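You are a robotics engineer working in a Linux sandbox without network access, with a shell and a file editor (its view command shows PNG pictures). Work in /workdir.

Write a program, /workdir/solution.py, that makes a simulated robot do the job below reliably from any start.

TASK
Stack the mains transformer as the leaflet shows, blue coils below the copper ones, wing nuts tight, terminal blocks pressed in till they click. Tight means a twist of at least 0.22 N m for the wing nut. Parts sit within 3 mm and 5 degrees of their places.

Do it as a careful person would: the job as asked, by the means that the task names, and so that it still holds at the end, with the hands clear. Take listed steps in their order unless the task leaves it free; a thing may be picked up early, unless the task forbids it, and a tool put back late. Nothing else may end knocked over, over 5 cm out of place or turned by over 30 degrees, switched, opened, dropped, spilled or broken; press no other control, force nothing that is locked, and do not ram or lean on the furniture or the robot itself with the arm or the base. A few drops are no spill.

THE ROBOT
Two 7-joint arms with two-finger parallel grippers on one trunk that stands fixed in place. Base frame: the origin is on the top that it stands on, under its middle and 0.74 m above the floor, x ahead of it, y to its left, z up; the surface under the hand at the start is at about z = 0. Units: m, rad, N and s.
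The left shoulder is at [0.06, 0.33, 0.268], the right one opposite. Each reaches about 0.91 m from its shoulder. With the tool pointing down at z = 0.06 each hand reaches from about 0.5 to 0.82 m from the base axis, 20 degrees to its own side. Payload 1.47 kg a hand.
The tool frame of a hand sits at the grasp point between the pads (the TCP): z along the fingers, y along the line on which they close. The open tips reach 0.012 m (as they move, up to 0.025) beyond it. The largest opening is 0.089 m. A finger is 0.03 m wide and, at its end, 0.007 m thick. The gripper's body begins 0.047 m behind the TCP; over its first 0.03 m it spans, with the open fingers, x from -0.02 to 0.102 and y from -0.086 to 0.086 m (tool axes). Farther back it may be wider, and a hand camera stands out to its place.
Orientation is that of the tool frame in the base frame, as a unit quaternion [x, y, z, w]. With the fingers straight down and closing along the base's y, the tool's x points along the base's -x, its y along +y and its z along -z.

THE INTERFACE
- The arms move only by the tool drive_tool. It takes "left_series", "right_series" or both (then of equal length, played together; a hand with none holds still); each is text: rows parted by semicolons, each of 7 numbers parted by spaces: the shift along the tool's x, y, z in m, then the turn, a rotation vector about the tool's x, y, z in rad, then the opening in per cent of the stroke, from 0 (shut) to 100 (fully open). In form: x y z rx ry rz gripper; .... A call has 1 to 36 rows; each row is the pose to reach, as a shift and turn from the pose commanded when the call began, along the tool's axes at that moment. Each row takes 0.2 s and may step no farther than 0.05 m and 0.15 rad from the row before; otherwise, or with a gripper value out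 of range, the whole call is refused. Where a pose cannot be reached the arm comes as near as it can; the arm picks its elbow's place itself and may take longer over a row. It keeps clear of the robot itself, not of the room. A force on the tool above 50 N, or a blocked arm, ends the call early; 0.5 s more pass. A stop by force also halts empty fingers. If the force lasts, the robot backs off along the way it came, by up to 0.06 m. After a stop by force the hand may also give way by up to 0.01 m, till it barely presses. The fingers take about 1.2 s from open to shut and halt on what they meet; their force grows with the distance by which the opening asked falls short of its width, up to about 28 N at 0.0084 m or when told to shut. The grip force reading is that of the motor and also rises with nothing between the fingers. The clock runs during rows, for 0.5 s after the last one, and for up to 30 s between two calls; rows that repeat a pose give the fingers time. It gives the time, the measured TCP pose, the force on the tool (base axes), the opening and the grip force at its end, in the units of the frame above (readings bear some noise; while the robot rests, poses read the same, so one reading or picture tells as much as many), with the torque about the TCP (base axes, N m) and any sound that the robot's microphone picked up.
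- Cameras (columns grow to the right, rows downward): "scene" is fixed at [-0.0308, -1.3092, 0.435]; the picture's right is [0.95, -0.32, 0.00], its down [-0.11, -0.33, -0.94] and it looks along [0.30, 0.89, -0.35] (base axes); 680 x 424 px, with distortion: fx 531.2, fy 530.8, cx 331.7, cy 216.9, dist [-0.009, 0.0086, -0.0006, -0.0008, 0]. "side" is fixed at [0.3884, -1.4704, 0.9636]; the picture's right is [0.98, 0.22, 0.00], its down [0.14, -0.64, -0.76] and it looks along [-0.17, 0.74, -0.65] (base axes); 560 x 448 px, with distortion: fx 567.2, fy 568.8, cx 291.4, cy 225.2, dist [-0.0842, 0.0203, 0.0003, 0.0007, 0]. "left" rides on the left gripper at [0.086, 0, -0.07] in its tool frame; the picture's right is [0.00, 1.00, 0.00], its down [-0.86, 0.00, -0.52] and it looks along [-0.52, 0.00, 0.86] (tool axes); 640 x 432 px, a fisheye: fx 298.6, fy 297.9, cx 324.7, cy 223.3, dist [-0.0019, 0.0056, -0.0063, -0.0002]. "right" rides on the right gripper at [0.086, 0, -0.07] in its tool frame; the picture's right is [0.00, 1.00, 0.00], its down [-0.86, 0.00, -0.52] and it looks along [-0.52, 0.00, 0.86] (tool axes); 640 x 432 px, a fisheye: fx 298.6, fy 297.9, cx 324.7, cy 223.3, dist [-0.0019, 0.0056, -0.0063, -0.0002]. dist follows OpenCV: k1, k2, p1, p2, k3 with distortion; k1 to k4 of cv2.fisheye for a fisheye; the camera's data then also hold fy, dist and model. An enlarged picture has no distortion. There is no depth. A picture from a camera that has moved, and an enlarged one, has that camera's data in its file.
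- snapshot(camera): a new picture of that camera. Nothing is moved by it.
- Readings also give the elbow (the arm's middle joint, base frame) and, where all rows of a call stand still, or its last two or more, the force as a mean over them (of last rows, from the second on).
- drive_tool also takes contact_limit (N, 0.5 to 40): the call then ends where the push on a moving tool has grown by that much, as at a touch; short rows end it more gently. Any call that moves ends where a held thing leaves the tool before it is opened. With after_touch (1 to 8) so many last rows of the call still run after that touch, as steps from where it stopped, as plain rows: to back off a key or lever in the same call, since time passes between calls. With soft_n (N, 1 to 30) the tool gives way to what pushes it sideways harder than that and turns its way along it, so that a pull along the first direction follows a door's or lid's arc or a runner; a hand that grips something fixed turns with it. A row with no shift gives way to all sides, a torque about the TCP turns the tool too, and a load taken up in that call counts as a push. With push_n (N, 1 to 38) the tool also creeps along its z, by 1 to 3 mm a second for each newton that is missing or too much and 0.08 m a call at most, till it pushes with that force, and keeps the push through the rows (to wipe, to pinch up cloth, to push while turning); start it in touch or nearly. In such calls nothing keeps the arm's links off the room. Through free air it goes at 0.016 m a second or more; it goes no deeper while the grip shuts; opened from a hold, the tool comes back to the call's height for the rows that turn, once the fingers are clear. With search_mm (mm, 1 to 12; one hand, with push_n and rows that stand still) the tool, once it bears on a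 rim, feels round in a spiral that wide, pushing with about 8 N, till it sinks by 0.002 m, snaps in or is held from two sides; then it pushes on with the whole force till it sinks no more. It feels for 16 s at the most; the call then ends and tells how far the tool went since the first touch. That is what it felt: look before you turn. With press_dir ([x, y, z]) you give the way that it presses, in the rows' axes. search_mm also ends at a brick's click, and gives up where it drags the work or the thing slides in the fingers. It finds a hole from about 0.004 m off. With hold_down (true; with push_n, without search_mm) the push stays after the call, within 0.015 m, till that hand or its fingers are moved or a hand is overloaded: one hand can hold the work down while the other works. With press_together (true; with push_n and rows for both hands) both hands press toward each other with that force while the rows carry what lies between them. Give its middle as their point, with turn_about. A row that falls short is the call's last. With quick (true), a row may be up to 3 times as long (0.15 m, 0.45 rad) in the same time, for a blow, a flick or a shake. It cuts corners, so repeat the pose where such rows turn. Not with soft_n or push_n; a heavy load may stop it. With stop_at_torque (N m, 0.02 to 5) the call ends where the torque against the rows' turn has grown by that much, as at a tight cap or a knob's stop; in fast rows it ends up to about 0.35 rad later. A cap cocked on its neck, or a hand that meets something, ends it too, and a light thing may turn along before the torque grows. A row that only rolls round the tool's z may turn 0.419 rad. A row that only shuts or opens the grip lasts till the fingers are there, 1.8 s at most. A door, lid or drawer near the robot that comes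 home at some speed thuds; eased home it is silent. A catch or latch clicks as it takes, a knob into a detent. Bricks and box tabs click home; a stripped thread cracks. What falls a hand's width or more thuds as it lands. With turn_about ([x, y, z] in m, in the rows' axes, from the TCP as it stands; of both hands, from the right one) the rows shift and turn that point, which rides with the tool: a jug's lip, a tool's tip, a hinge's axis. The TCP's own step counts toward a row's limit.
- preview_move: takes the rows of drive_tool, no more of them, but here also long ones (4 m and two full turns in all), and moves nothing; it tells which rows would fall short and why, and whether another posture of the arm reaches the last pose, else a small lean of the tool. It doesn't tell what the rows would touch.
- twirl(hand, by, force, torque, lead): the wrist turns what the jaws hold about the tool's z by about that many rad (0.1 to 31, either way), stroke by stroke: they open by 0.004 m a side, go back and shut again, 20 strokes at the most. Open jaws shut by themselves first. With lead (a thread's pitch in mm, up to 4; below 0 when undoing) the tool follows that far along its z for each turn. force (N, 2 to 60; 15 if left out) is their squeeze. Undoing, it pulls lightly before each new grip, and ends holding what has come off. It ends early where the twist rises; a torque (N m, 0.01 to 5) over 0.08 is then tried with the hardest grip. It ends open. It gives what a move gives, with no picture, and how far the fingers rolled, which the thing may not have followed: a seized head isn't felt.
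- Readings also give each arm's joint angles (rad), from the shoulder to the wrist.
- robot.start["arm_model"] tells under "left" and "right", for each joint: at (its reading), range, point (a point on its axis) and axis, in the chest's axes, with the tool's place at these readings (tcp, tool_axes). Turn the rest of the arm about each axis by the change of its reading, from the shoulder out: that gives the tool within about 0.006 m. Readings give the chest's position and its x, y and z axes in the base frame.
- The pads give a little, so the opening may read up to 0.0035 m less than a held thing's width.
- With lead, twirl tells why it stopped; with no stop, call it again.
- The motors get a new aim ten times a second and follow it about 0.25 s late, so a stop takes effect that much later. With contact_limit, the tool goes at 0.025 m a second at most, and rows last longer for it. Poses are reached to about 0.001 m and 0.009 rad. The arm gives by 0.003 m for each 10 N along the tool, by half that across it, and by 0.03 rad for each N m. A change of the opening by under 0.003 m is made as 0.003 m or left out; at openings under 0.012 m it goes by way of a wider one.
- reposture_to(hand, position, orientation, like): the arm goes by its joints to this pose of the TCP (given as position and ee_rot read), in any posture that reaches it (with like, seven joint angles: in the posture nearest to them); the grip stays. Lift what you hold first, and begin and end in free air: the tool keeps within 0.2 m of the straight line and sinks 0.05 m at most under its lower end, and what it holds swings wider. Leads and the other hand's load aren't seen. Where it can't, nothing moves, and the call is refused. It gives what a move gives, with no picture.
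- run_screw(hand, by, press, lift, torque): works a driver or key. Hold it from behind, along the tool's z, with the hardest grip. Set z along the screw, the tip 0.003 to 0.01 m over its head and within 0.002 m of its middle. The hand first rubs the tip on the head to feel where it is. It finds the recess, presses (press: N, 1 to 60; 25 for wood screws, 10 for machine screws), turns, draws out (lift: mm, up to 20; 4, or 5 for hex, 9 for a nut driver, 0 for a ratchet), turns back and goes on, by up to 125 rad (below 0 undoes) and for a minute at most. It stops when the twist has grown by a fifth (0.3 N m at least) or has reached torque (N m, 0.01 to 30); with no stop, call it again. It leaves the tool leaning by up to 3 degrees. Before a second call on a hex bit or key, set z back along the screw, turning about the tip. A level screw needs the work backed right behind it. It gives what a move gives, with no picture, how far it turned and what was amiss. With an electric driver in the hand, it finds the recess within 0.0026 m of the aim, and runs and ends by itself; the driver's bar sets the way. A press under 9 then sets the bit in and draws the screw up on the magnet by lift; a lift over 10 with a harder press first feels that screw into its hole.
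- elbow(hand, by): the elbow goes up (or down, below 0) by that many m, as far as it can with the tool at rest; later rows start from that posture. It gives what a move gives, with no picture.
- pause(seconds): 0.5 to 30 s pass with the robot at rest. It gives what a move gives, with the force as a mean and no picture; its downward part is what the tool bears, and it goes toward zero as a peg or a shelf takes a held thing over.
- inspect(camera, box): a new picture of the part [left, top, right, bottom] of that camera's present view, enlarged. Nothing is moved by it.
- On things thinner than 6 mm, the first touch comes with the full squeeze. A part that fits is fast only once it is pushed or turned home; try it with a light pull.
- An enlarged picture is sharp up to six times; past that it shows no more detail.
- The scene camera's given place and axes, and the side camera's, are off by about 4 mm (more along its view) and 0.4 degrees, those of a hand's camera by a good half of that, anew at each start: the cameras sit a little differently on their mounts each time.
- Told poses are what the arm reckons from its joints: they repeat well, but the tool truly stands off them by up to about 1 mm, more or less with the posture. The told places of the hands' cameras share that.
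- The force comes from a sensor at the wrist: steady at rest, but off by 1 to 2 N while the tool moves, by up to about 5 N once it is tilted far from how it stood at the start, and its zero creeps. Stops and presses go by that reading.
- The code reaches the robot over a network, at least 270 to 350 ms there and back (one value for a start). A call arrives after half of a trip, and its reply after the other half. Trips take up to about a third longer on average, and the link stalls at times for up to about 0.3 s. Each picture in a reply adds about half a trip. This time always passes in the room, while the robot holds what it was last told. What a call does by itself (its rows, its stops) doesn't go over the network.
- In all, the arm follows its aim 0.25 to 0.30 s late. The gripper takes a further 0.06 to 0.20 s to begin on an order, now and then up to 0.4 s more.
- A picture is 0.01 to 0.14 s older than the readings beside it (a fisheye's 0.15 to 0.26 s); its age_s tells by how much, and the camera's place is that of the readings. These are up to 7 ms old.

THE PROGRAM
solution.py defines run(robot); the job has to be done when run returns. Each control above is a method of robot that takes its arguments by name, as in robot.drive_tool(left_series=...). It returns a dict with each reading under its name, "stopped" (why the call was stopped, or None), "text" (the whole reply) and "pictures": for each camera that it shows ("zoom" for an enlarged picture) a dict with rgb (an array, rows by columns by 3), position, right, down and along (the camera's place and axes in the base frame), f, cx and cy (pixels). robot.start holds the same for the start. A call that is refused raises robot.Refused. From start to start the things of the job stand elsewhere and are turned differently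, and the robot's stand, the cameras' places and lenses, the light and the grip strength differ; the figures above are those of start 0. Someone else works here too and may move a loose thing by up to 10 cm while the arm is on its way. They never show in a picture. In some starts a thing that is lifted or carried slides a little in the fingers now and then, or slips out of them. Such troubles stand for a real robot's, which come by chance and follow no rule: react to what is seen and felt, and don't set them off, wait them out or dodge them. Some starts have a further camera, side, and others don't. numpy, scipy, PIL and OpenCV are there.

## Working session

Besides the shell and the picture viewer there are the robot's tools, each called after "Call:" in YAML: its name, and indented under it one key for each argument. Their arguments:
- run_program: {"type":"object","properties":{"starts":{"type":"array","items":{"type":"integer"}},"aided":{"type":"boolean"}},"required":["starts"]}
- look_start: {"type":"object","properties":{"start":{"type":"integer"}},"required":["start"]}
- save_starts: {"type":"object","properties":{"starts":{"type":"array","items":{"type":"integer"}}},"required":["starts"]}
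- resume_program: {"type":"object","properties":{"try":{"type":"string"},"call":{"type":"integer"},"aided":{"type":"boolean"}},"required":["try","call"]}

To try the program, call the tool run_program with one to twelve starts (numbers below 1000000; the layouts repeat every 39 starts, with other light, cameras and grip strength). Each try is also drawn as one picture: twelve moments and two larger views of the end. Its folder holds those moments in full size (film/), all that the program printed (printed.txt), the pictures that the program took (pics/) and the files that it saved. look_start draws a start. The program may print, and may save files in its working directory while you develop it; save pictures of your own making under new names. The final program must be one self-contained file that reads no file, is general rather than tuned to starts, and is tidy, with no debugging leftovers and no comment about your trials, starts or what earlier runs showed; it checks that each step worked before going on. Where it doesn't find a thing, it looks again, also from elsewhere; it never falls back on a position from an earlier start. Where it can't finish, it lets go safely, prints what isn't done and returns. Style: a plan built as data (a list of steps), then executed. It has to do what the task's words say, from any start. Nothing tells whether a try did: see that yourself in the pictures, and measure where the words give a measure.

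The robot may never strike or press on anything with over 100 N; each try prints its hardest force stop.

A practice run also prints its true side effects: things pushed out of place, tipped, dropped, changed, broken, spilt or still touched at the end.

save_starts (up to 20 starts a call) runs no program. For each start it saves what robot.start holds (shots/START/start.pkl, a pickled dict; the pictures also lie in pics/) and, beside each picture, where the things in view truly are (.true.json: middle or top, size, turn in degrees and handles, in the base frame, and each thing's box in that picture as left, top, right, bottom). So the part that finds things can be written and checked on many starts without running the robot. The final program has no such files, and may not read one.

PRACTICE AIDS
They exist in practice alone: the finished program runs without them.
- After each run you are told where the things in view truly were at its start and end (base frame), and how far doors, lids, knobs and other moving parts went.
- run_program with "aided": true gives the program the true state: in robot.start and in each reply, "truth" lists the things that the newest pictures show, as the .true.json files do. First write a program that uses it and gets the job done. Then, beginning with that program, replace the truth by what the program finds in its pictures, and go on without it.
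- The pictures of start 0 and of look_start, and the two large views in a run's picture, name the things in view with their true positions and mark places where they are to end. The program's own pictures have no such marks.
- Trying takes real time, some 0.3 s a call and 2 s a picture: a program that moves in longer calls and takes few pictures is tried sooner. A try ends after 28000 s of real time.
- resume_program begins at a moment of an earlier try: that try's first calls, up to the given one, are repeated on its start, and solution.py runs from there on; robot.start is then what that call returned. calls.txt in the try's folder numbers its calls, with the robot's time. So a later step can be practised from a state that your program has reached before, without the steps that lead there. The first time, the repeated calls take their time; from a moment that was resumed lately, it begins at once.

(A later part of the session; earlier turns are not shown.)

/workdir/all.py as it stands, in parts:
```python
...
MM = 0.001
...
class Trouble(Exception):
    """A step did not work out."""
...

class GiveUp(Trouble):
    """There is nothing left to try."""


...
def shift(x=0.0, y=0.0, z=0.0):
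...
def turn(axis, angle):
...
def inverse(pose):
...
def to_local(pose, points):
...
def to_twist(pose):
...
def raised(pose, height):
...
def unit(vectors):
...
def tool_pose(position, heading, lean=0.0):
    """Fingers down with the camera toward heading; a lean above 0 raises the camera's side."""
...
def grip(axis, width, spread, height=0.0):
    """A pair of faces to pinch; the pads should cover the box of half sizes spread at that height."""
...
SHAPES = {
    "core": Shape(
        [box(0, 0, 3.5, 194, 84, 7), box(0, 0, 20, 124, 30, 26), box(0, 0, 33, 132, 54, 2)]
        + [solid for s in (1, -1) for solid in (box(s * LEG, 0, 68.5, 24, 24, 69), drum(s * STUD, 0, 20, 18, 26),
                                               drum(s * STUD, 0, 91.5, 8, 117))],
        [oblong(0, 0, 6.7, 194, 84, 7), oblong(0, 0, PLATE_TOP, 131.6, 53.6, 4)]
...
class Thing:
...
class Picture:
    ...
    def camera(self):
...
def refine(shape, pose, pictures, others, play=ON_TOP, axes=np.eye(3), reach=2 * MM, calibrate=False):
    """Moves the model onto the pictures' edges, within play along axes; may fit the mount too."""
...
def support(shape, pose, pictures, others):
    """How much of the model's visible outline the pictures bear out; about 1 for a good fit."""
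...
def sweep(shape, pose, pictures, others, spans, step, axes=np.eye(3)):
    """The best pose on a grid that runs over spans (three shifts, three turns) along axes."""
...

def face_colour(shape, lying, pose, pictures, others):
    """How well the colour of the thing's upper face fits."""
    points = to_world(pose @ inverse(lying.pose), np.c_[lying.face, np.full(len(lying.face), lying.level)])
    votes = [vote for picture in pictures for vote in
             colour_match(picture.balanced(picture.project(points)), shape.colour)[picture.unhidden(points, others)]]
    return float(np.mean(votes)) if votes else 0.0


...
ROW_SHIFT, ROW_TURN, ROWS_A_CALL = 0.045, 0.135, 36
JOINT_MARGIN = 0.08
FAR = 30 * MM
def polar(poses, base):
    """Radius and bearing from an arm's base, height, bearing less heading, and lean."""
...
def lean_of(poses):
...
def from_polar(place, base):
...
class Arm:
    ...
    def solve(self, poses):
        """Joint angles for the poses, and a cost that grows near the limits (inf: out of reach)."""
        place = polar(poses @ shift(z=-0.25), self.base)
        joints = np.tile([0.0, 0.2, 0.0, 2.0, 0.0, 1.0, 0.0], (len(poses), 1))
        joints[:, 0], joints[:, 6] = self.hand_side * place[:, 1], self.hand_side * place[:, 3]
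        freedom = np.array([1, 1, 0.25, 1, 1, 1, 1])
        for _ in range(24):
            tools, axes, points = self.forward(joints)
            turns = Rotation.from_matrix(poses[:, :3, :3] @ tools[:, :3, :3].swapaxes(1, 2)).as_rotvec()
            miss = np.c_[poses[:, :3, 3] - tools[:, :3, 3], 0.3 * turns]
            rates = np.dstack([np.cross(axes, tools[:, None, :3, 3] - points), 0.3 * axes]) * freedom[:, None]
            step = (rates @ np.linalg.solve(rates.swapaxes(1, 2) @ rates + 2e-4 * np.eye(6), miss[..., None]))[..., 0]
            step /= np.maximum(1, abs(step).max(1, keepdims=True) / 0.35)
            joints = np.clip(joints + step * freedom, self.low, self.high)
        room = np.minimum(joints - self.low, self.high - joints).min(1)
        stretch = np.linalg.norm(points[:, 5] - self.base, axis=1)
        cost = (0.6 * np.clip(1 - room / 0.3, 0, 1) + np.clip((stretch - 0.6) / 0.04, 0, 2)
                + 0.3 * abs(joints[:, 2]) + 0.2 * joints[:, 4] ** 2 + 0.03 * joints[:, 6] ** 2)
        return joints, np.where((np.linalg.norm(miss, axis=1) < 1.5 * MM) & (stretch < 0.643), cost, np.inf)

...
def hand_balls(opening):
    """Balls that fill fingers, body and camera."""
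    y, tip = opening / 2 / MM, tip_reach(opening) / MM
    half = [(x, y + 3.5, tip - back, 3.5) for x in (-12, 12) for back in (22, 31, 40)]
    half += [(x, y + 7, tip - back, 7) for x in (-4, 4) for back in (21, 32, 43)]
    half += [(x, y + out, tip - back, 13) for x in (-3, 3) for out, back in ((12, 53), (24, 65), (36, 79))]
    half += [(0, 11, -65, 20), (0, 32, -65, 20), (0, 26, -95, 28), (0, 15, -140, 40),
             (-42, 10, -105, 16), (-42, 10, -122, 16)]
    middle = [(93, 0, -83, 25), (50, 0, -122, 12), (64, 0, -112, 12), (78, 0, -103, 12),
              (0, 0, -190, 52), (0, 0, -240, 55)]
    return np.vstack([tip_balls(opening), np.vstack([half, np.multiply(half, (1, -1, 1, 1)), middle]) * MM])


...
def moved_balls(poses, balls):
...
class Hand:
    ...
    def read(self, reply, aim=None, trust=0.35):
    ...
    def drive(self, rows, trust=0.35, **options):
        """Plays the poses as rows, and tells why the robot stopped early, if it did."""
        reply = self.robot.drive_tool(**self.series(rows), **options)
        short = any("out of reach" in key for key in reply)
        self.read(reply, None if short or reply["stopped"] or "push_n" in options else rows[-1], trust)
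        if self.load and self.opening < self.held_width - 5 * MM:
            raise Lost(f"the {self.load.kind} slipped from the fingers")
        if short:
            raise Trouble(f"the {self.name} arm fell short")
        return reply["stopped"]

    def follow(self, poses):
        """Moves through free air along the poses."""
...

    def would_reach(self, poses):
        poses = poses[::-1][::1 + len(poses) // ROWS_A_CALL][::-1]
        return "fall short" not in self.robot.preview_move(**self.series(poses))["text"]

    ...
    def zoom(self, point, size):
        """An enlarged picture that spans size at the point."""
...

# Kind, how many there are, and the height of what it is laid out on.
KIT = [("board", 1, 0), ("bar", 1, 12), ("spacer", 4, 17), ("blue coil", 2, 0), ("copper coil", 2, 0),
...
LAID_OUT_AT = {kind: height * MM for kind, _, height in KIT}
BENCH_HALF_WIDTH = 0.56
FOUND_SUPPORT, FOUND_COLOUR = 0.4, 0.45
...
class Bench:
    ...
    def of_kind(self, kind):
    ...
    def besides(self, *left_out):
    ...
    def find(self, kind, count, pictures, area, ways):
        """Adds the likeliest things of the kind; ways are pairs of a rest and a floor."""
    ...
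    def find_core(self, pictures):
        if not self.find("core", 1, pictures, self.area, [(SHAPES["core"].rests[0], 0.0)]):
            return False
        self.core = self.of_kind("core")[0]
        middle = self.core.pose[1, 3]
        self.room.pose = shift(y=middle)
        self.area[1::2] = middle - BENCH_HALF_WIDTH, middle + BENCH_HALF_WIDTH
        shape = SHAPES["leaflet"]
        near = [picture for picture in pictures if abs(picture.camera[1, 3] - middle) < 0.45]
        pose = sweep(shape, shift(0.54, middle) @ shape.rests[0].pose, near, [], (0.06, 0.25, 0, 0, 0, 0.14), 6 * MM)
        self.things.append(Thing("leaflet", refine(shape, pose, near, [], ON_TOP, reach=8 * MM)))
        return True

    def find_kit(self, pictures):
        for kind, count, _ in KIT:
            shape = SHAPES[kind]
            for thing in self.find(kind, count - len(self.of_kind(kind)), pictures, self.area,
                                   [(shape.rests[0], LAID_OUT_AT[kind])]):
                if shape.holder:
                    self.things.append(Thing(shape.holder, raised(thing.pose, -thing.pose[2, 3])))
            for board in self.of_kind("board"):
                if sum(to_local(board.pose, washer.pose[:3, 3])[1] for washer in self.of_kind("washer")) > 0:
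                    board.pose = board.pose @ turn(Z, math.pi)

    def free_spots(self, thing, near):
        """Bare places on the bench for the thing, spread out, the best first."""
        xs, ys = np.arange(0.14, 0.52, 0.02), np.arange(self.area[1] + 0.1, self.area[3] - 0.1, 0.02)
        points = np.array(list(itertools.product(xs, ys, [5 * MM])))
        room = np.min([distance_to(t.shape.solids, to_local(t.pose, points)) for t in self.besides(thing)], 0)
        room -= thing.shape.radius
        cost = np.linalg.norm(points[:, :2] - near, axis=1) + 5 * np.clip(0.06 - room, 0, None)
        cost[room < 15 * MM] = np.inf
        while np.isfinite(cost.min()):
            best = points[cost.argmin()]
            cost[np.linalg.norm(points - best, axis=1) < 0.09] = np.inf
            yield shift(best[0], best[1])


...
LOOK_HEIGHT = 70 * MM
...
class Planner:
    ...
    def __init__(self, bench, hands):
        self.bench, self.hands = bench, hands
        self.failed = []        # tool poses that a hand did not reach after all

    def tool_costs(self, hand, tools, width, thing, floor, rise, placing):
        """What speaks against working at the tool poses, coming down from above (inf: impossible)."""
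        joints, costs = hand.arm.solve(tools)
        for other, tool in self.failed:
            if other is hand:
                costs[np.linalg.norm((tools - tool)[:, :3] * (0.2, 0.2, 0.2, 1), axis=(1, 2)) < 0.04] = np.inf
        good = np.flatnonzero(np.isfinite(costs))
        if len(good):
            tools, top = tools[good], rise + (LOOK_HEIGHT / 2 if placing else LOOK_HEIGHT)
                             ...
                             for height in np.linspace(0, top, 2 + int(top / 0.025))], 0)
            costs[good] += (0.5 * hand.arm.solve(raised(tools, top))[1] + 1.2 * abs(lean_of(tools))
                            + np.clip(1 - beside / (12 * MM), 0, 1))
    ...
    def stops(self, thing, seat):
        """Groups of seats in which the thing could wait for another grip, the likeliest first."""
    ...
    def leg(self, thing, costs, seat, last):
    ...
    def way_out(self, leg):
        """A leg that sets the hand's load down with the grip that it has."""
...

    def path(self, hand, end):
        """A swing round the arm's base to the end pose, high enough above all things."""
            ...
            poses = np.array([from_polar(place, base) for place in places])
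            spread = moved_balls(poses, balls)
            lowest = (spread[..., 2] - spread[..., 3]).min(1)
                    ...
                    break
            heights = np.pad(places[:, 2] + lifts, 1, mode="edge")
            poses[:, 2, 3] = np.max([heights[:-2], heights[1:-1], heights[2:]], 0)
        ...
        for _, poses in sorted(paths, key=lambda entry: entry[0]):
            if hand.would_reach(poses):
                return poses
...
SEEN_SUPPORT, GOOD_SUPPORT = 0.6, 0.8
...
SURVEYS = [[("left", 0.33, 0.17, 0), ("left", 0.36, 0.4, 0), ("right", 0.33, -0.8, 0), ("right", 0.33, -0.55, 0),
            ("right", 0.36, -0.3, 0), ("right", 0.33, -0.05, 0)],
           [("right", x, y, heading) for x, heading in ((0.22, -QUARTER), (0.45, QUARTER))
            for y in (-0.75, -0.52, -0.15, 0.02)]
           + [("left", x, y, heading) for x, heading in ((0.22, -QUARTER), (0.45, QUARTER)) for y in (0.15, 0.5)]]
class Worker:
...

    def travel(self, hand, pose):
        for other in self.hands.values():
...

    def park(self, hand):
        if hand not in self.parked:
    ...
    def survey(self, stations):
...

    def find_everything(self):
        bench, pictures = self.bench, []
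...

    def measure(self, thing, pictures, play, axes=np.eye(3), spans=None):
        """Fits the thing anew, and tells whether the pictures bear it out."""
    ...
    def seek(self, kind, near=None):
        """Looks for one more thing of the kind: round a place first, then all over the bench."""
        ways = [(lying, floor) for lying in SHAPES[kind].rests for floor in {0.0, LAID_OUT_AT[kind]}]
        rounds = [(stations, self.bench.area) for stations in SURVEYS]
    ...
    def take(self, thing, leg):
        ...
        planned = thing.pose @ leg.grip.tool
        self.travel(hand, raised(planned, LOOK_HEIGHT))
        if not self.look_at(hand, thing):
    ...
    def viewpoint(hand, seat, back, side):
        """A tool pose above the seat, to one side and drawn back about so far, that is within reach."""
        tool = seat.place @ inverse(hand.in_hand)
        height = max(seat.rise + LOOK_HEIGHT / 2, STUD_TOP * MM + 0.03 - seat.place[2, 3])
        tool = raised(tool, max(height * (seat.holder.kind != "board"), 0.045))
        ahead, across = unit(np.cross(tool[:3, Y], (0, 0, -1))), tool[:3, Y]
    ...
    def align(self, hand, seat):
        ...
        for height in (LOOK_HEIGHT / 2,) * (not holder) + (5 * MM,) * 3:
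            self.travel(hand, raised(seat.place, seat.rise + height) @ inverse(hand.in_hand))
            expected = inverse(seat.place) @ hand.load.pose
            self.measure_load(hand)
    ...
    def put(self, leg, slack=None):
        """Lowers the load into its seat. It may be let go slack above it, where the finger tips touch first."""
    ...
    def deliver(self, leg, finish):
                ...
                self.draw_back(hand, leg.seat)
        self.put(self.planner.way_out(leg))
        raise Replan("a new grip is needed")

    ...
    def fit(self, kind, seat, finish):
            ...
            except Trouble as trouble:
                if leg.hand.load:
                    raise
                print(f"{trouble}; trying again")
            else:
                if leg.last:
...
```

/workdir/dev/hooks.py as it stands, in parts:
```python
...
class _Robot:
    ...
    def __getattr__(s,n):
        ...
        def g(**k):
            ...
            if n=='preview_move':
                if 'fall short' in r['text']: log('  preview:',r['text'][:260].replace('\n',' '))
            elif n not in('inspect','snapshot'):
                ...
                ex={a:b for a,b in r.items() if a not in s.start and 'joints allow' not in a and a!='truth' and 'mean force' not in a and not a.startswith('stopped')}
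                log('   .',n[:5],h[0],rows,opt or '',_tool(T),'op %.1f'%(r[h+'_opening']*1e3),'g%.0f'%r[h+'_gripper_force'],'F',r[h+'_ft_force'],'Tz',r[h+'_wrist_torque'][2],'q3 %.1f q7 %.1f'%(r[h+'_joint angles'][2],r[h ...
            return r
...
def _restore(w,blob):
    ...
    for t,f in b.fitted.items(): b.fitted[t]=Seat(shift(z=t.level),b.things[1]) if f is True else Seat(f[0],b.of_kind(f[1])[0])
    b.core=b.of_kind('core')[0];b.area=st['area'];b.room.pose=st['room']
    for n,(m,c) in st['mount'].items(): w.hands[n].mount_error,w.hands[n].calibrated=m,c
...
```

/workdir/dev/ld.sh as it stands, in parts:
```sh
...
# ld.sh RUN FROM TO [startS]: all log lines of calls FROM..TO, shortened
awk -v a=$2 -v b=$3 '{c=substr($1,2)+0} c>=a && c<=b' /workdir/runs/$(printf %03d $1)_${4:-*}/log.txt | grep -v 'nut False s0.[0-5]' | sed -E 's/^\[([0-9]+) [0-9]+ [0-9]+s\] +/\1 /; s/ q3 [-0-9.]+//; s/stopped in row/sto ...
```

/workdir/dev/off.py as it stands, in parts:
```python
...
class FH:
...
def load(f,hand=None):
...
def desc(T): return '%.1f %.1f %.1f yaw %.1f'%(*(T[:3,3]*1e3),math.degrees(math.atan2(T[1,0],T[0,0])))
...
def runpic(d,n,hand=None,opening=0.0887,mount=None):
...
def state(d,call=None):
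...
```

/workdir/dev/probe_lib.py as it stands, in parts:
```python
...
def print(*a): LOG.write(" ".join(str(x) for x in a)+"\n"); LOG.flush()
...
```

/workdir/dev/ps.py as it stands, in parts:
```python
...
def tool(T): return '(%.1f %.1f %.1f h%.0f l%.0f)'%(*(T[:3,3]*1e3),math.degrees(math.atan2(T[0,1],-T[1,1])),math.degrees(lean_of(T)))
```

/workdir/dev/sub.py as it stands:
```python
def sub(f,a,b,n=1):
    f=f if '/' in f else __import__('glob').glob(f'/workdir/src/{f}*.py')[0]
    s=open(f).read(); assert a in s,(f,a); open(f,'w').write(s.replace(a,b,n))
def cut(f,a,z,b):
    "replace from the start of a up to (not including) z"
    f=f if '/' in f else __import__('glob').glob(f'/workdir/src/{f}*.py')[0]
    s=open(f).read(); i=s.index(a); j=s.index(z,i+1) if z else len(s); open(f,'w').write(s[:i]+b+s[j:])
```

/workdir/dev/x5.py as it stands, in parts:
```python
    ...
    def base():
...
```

View /workdir/pics/m1.png

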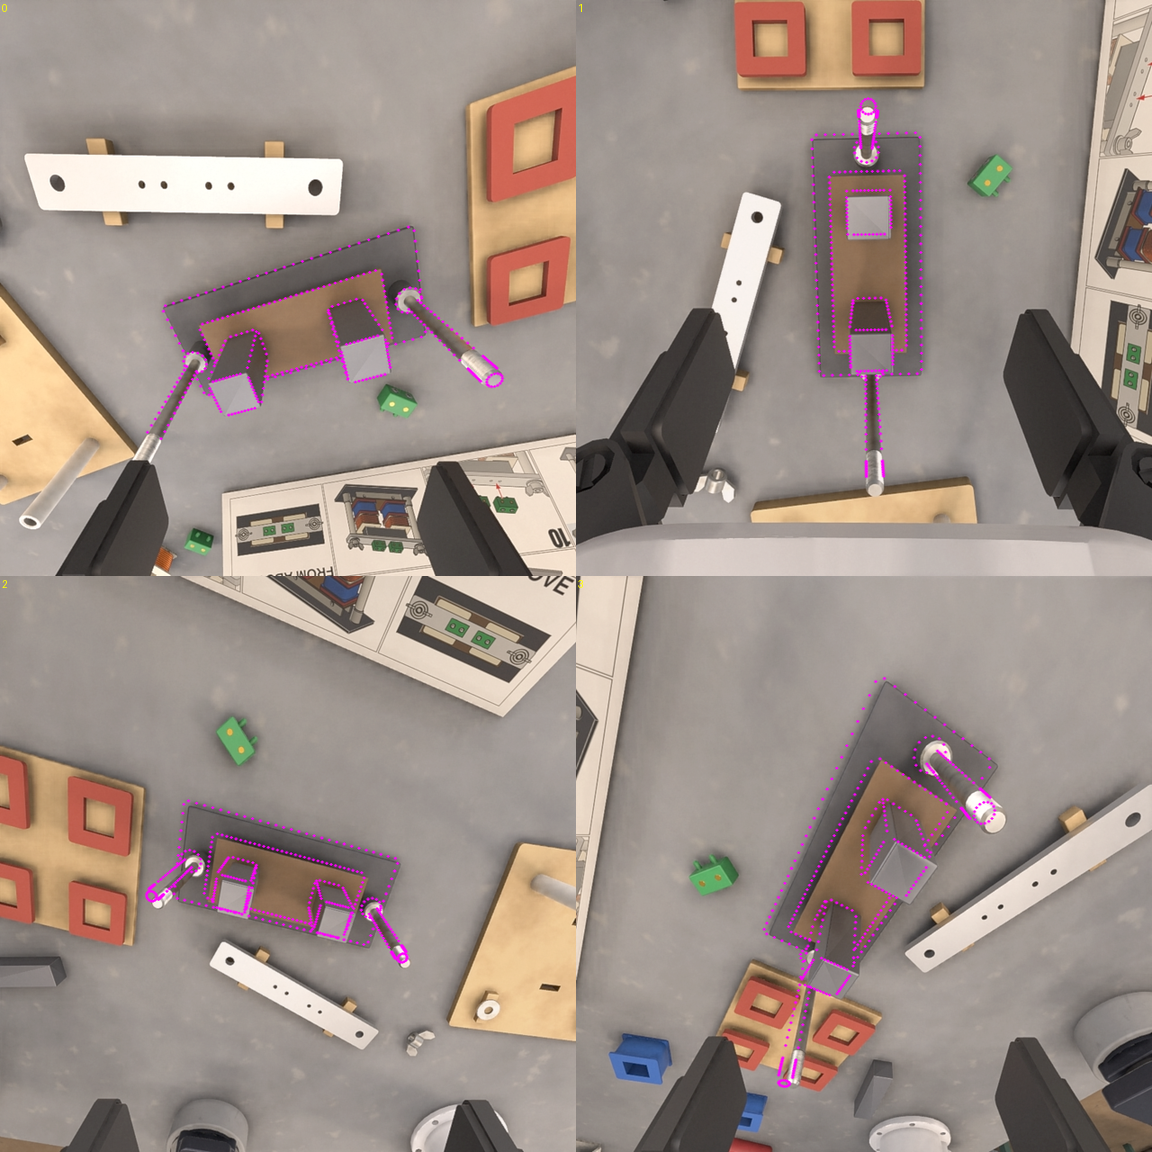

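```bash
cd /workdir && python3 - <<'EOF'
import sys;sys.path.append('dev')
from sub import *
# calibration
sub('c','''def face_colour(''','''def fit_mount(thing, pictures, others):
    """Fits the thing and the camera's mount together, starting from where each view alone puts the thing."""
    shape, hand, rows, sides = thing.shape, pictures[0].hand, [np.eye(6)[2:] * [[9], [0.1], [0.1], [0.1]]], [np.zeros(4)]
    hand.mount_error = np.eye(4)
    for picture in pictures:
        pose = sweep(shape, thing.pose, [picture], others, (16 * MM, 16 * MM, 0, 0, 0, 0.04), 2 * MM)
        pose = refine(shape, pose, [picture], others, reach=3 * MM)
        if support(shape, pose, [picture], others) > 0.5:
            sight = unit(pose[:3, 3] - picture.camera[:3, 3])
            across = np.eye(3) - np.outer(sight, sight)
            rows.append(across @ np.hstack([np.eye(3), -picture.tool[:3, :3]]))
            sides.append(across @ (pose - thing.pose)[:3, 3])
    shifts = np.linalg.lstsq(np.vstack(rows), np.concatenate(sides), rcond=None)[0]
    hand.mount_error = shift(*shifts[3:])
    return refine(shape, shift(*shifts[:2]) @ thing.pose, pictures, others, reach=4 * MM, calibrate=True)


def face_colour(''')
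cut('g','    def find_everything(self):','    def measure(self','''    def find_kinds(self, kinds, pictures):
        """Finds the core and the things of the kinds, adding rounds of pictures until none is missing."""
        bench = self.bench
        bench.things = bench.of_kind("robot")
        for count, stations in enumerate(SURVEYS, 1):
            if len(pictures) < count:
                pictures.append(self.survey(stations))
            views = sum(pictures[:count], [])
            if (bench.of_kind("core") or bench.find_core(views)) and bench.find_kit(kinds, views):
                break
        if not bench.of_kind("core"):
            raise GiveUp("the core is not to be seen")

    def find_everything(self):
        """Finds the large things, fits the cameras' mounts on them, and then finds all things anew."""
        pictures = []
        self.find_kinds(LANDMARKS, pictures)
        for hand in self.hands.values():
            self.calibrate(hand)
        self.find_kinds(KIT, pictures)

    def calibrate(self, hand):
        """Fits the camera's mount to views of one thing from several sides."""
        def awkwardness(thing):
            return abs(polar(thing.pose, hand.arm.base)[0] - 0.42) - 2 * thing.shape.radius

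        things = sorted((thing for thing in self.bench.besides(*self.bench.fitted)
                         if thing.kind in ("core", *LANDMARKS)), key=awkwardness)
        for thing in things[:2]:
            bearing, middle = polar(thing.pose, hand.arm.base)[1], thing.pose[:3, 3]
            poses = np.array([tool_pose((*middle[:2], height), bearing - twist, lean) for twist, lean, height in
                              ((-2.0, 0, 0.21), (-0.7, 0.45, 0.21), (0.6, 0, 0.33), (1.9, -0.15, 0.21))])
            poses = poses[np.isfinite(hand.arm.solve(poses)[1])]
            if hand.calibrated or len(poses) < 3:
                continue
            pictures, others = [], self.bench.besides(thing)
            for pose in poses:
                with contextlib.suppress(Trouble):
                    self.travel(hand, pose)
                    pictures.append(hand.zoom(middle + (0, 0, 0.03), 2.2 * thing.shape.radius + 0.02))
            if len(pictures) > 2:
                pose = fit_mount(thing, pictures, others)
                hand.calibrated = min(support(thing.shape, pose, [each], others) for each in pictures) > SEEN_SUPPORT
                thing.pose, hand.mount_error = (pose, hand.mount_error) if hand.calibrated else (thing.pose, np.eye(4))

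''')
cut('e','# Kind, how many','BENCH_HALF','''# For each kind: how many there are, and the height (mm) of what it is laid out on.
KIT = {"board": (1, 0), "bar": (1, 12), "spacer": (4, 17), "blue coil": (2, 0), "copper coil": (2, 0),
       "sleeve": (2, 10), "washer": (2, 18), "yoke": (1, 0), "terminal": (2, 0), "nut": (2, 0)}
LANDMARKS = ("bar", "spacer", "blue coil")
''')
cut('e','    def find_kit(','    def free_spots','''    def find_kit(self, kinds, pictures):
        """Looks for what is missing of the kinds, as they are laid out; tells whether all are there now."""
        for kind in kinds:
            shape, (count, floor) = SHAPES[kind], KIT[kind]
            for thing in self.find(kind, count - len(self.of_kind(kind)), pictures, self.area,
                                   [(shape.rests[0], floor * MM)]):
                if shape.holder:
                    self.things.append(Thing(shape.holder, raised(thing.pose, -thing.pose[2, 3])))
            for board in self.of_kind("board"):
                if sum(to_local(board.pose, washer.pose[:3, 3])[1] for washer in self.of_kind("washer")) > 0:
                    board.pose = board.pose @ turn(Z, math.pi)
        return all(len(self.of_kind(kind)) == KIT[kind][0] for kind in kinds)

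''')
sub('g','for floor in {0.0, LAID_OUT_AT[kind]}]','for floor in {0.0, KIT[kind][1] * MM}]')
sub('e','''        self.core = self.of_kind("core")[0]
        middle = self.core.pose[1, 3]''','''        middle = self.of_kind("core")[0].pose[1, 3]''')
# palm
sub('d','''    half += [(0, 11, -65, 20), (0, 32, -65, 20), (0, 26, -95, 28), (0, 15, -140, 40),''',
'''    half += [(x, y, -53, 6) for x in (-15.5, -5, 5, 15.5) for y in (4, 12, 21, 31)]
    half += [(0, 11, -68, 20), (0, 32, -68, 20), (0, 26, -95, 28), (0, 15, -140, 40),''')
# swings
sub('a','''class GiveUp(''','''class OutOfReach(Trouble):
    """An arm did not get to a pose."""


class GiveUp(''')
sub('d','raise Trouble(f"the {self.name} arm fell short")','raise OutOfReach(f"the {self.name} arm fell short")')
cut('g','    def travel(self','    def park(','''    def travel(self, hand, pose, onward=()):
        for other in self.hands.values():
            if other is not hand:
                self.park(other)
        self.swing(hand, pose, onward)

    def swing(self, hand, pose, onward=()):
        """Goes to the pose, in a posture from which the poses onward can be reached too."""
        self.parked.discard(hand)
        if np.linalg.norm(to_twist(inverse(hand.pose) @ pose) * (1, 1, 1, 0.1, 0.1, 0.1)) < 12 * MM:
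            return hand.follow([pose])
        for straighten in (False, True):
            if straighten:
                self.straighten(hand)
            path = self.planner.path(hand, pose, onward)
            if path:
                with contextlib.suppress(OutOfReach):
                    return hand.follow(path)
        raise OutOfReach(f"the {hand.name} arm finds no way there")

    def straighten(self, hand):
        """Rises, and puts the arm back in its plain posture."""
        radius, bearing = polar(hand.pose @ shift(z=-WRIST), hand.arm.base)[:2]
        plain = from_polar((np.clip(radius, 0.32, 0.42), bearing, 0.4, 0, 0), hand.arm.base)
        for height in (0.24, 0.36):
            with contextlib.suppress(OutOfReach):
                hand.follow([shift(*(plain - hand.aim)[:2, 3] * (height > 0.3) / 2, max(height - hand.aim[2, 3], 0))
                             @ hand.aim])
        if hand.pose[2, 3] > 0.25:
            with contextlib.suppress(self.robot.Refused):
                hand.read(self.robot.reposture_to(
                    hand=hand.name, position=plain[:3, 3].tolist(), like=hand.arm.solve(plain[None])[0][0].tolist(),
                    orientation=Rotation.from_matrix(plain[:3, :3]).as_quat().tolist()))

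''')
sub('d','JOINT_MARGIN = 0.08','JOINT_MARGIN, WRIST = 0.08, 0.25     # the wrist lies about that far behind the TCP')
sub('d','poses @ shift(z=-0.25)','poses @ shift(z=-WRIST)')
cut('f','    def path(self','            spread = moved_balls(poses, balls)','''    def path(self, hand, end, onward=()):
        """A swing of the wrist round the arm's base, high enough above all things, to the end pose."""
        balls, obstacles = hand.balls(), self.bench.obstacles(hand, hand.load)
        paths = []
        for bulge in (0.0, -0.08, 0.08, -0.16, 0.16, -0.28):
            poses = hand.arc_to(end, bulge)
            count, shares = len(poses), np.linspace(0, 1, len(poses))
''')
sub('f','heights = np.pad(places[:, 2] + lifts, 1, mode="edge")','heights = np.pad(poses[:, 2, 3] + lifts, 1, mode="edge")')
sub('f','if hand.would_reach(poses):','if hand.would_reach([*poses, *onward]):')
sub('d','''    def would_reach(''','''    def arc_to(self, end, bulge):
        """Poses that swing the wrist round the arm's base. For a wide turn the tool hangs straight
        on the way, since turning it while it leans can wind the wrist up against its stops."""
        first, last = (np.r_[polar(pose @ shift(z=-WRIST), self.arm.base)[:2], pose[2, 3],
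                             polar(pose @ shift(z=-WRIST), self.arm.base)[3:]] for pose in (self.pose, end))
        if abs(first[3]) > 2 and first[3] * self.arm.hand_side * self.joints[6] < 0:
            first[3] -= math.copysign(2 * math.pi, first[3])
        corners = np.array([first[3:], (first[3], 0), (last[3], 0), last[3:]])
        corners = corners if abs(last - first)[3] > 0.7 else corners[[0, -1]]
        turned = np.cumsum(np.r_[0, abs(np.diff(corners, axis=0)).max(1) + 1e-6])
        change = abs(last - first)
        shares = np.linspace(0, 1, 2 + int(max(change[0] / 0.03, change[1] * max(first[0], last[0]) / 0.03,
                                               turned[-1] / 0.12)))
        places = first + shares[:, None] * (last - first)
        places[:, 0] += bulge * np.sin(math.pi * shares) ** 0.5
        places[:, 3:] = np.transpose([np.interp(shares * turned[-1], turned, column) for column in corners.T])
        poses = np.array([from_polar(place, self.arm.base) for place in places]) @ shift(z=WRIST)
        poses[:, 2, 3] = places[:, 2]
        return poses

    def would_reach(''')
sub('g','self.travel(hand, raised(planned, LOOK_HEIGHT))','self.travel(hand, raised(planned, LOOK_HEIGHT), [raised(planned, LOOK_HEIGHT / 2), planned])')
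sub('g','''            self.travel(hand, raised(seat.place, seat.rise + height) @ inverse(hand.in_hand))
''','''            tool = seat.place @ inverse(hand.in_hand)
            self.travel(hand, raised(tool, seat.rise + height), [raised(tool, seat.rise / 2), tool])
''')
# penalties
sub('f','''self.failed = []        # tool poses that a hand did not reach after all''','''self.failed = []        # hands and the tool poses at which they had no luck''')
sub('f','''costs[np.linalg.norm((tools - tool)[:, :3] * (0.2, 0.2, 0.2, 1), axis=(1, 2)) < 0.04] = np.inf''',
 '''costs += 2 * (np.linalg.norm((tools - tool)[:, :3] * (0.1, 0.1, 0.1, 1), axis=(1, 2)) < 0.045)''')
sub('f','1.2 * abs(lean_of(tools))','1.8 * abs(lean_of(tools))')
sub('g','''        self.put(self.planner.way_out(leg))
''','''        self.planner.failed += [(hand, leg.seat.place @ leg.grip.tool)] * 2
        self.put(self.planner.way_out(leg))
''')
sub('g','''                if leg.hand.load:
                    raise
                print(f"{trouble}; trying again")
''','''                if leg.hand.load or isinstance(trouble, GiveUp):
                    raise
                if not isinstance(trouble, Replan):
                    self.planner.failed.append((leg.hand, thing.pose @ leg.grip.tool))
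                print(f"{trouble}; trying again")
''')
sub('dev/hooks.py',"'q3 %.1f q7 %.1f'%(r[h+'_joint angles'][2],r[h+'_joint angles'][6])","'Q'+','.join('%.1f'%q for q in r[h+'_joint angles'])+' e%.0f'%(r[h+'_elbow'][2]*100)")
sub('dev/hooks.py',"b.core=b.of_kind('core')[0];","")
sub('dev/hooks.py',"r['text'][:260]","r['text'][:40]+' ... '+r['text'][-170:]")
sub('dev/ld.sh',"s/ q3 [-0-9.]+//; ","s/ Q[-0-9.,]+ e[0-9]+/'\"${Q:+&}\"'/; ")
EOF
cat dev/ld.sh; cat > dev/t13.py <<'EOF'
from off import *
things,st=state('033_start2');h=FH()
for ns in ((32,35,39,43),(55,59,63,66)):
  pics=[runpic('033_start2',n,h) for n in ns]
  core=[t for t in things if t.kind=='core'][0];oth=[t for t in things if t is not core]
  t0=time.time();pose=fit_mount(core,pics,oth);print(desc(pose),to_twist(h.mount_error)*1e3,np.array([support(core.shape,pose,[p],oth) for p in pics]),time.time()-t0)
EOF
cd dev && python3 t13.py; python3 -c "
import pickle,json;print(json.load(open('/workdir/shots/2/pics/000_scene.true.json')).__class__)"; ls ../shots/2/pics; head -c 700 ../shots/2/pics/000_scene.true.json
```

```text
#!/bin/bash
# ld.sh RUN FROM TO [startS]: all log lines of calls FROM..TO, shortened
awk -v a=$2 -v b=$3 '{c=substr($1,2)+0} c>=a && c<=b' /workdir/runs/$(printf %03d $1)_${4:-*}/log.txt | grep -v 'nut False s0.[0-5]' | sed -E 's/^\[([0-9]+) [0-9]+ [0-9]+s\] +/\1 /; s/ Q[-0-9.,]+ e[0-9]+/'"${Q:+&}"'/; s/stopped in row/stop/; s/: contact.*//; s/contact_limit/cl/; s/drive //' | cut -c1-${W:-150}
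334.8 -24.8 -0.0 yaw 89.2 [ 3.37 -1.41 -2.1   6.05 -2.59  3.66] [0.96 0.93 0.92 0.89] 1.3497183322906494
335.0 -24.8 0.0 yaw 89.5 [ 3.47 -1.3  -2.14  6.58 -2.12 -0.78] [0.97 0.94 0.93 0.9 ] 1.3415148258209229
<class 'dict'>
000_left.json
000_left.png
000_left.true.json
000_right.json
000_right.png
000_right.true.json
000_scene.json
000_scene.png
000_scene.true.json
000_side.json
000_side.png
000_side.true.json
{"time_s": 0.0, "things": [{"name": "transformer core", "centre": [0.335, -0.024, 0.075], "size": [0.194, 0.084, 0.15], "yaw": -91.0, "tilt": 0, "foot_top_z": [0.0, 0.15], "box": [279, 175, 346, 285]}, {"name": "iron yoke", "centre": [0.183, 0.233, 0.012], "size": [0.1, 0.024, 0.024], "yaw": 104.0, "tilt": 0, "foot_top_z": [0.0, 0.024], "box": [372, 308, 404, 361]}, {"name": "clamp bar", "centre": [0.225, -0.063, 0.016], "size": [0.194, 0.03, 0.008], "yaw": -109.0, "tilt": 0, "foot_top_z": [0.012, 0.02], "box": [346, 234, 403, 272]}, {"name": "fibre spacer", "centre": [0.271, 0.226, 0.02], "size": [0.05, 0.05, 0.006], "yaw": -91.0, "tilt": 0, "foot_top_z": [0.017, 0.023], "box": [300, 308, 3
```

```bash
cd /workdir && ls && wc -l src/*.py && cat build.py && ls runs | tail -8
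```

```text
all.py
build.py
dev
mont.py
pics
runs
shots
solution.py
src
start0
  111 src/a_geometry.py
  276 src/b_shapes.py
  320 src/c_vision.py
  276 src/d_arm.py
  126 src/e_bench.py
  232 src/f_planner.py
  457 src/g_worker.py
   48 src/h_plan.py
 1846 total
import glob,sys,base64,pickle
# build.py [hooks] [other dev files] [RUN:CALL]  -- RUN:CALL embeds runs/RUN/v/stateCALL.pkl for resume_program
src=''.join(open(f).read() for f in sorted(glob.glob('/workdir/src/*.py')))
for extra in sys.argv[1:]:
    if ':' in extra:
        run,call=extra.split(':')[:2]; f=glob.glob(f'/workdir/runs/{run}*/v/state{int(call):04d}.pkl')[0]; raw=open(f,'rb').read()
        step=sum(bool(t[2]) for t in pickle.loads(raw)['things']) if extra.count(':')==1 else int(extra.split(':')[2])
        src+=f'\n_RESUME=({base64.b64encode(raw)!r},{step},{int(call)})\n'; print('resume',f,'at step',step)
    else: src+='\n\n'+open(f'/workdir/dev/{extra}.py').read()
compile(src,'solution.py','exec');open('/workdir/solution.py','w').write(src);print(len(src.splitlines()),'lines')
029_start1
030_start1
031_start1
032_start1
033_start0
033_start2
033_start3
033_start4
```

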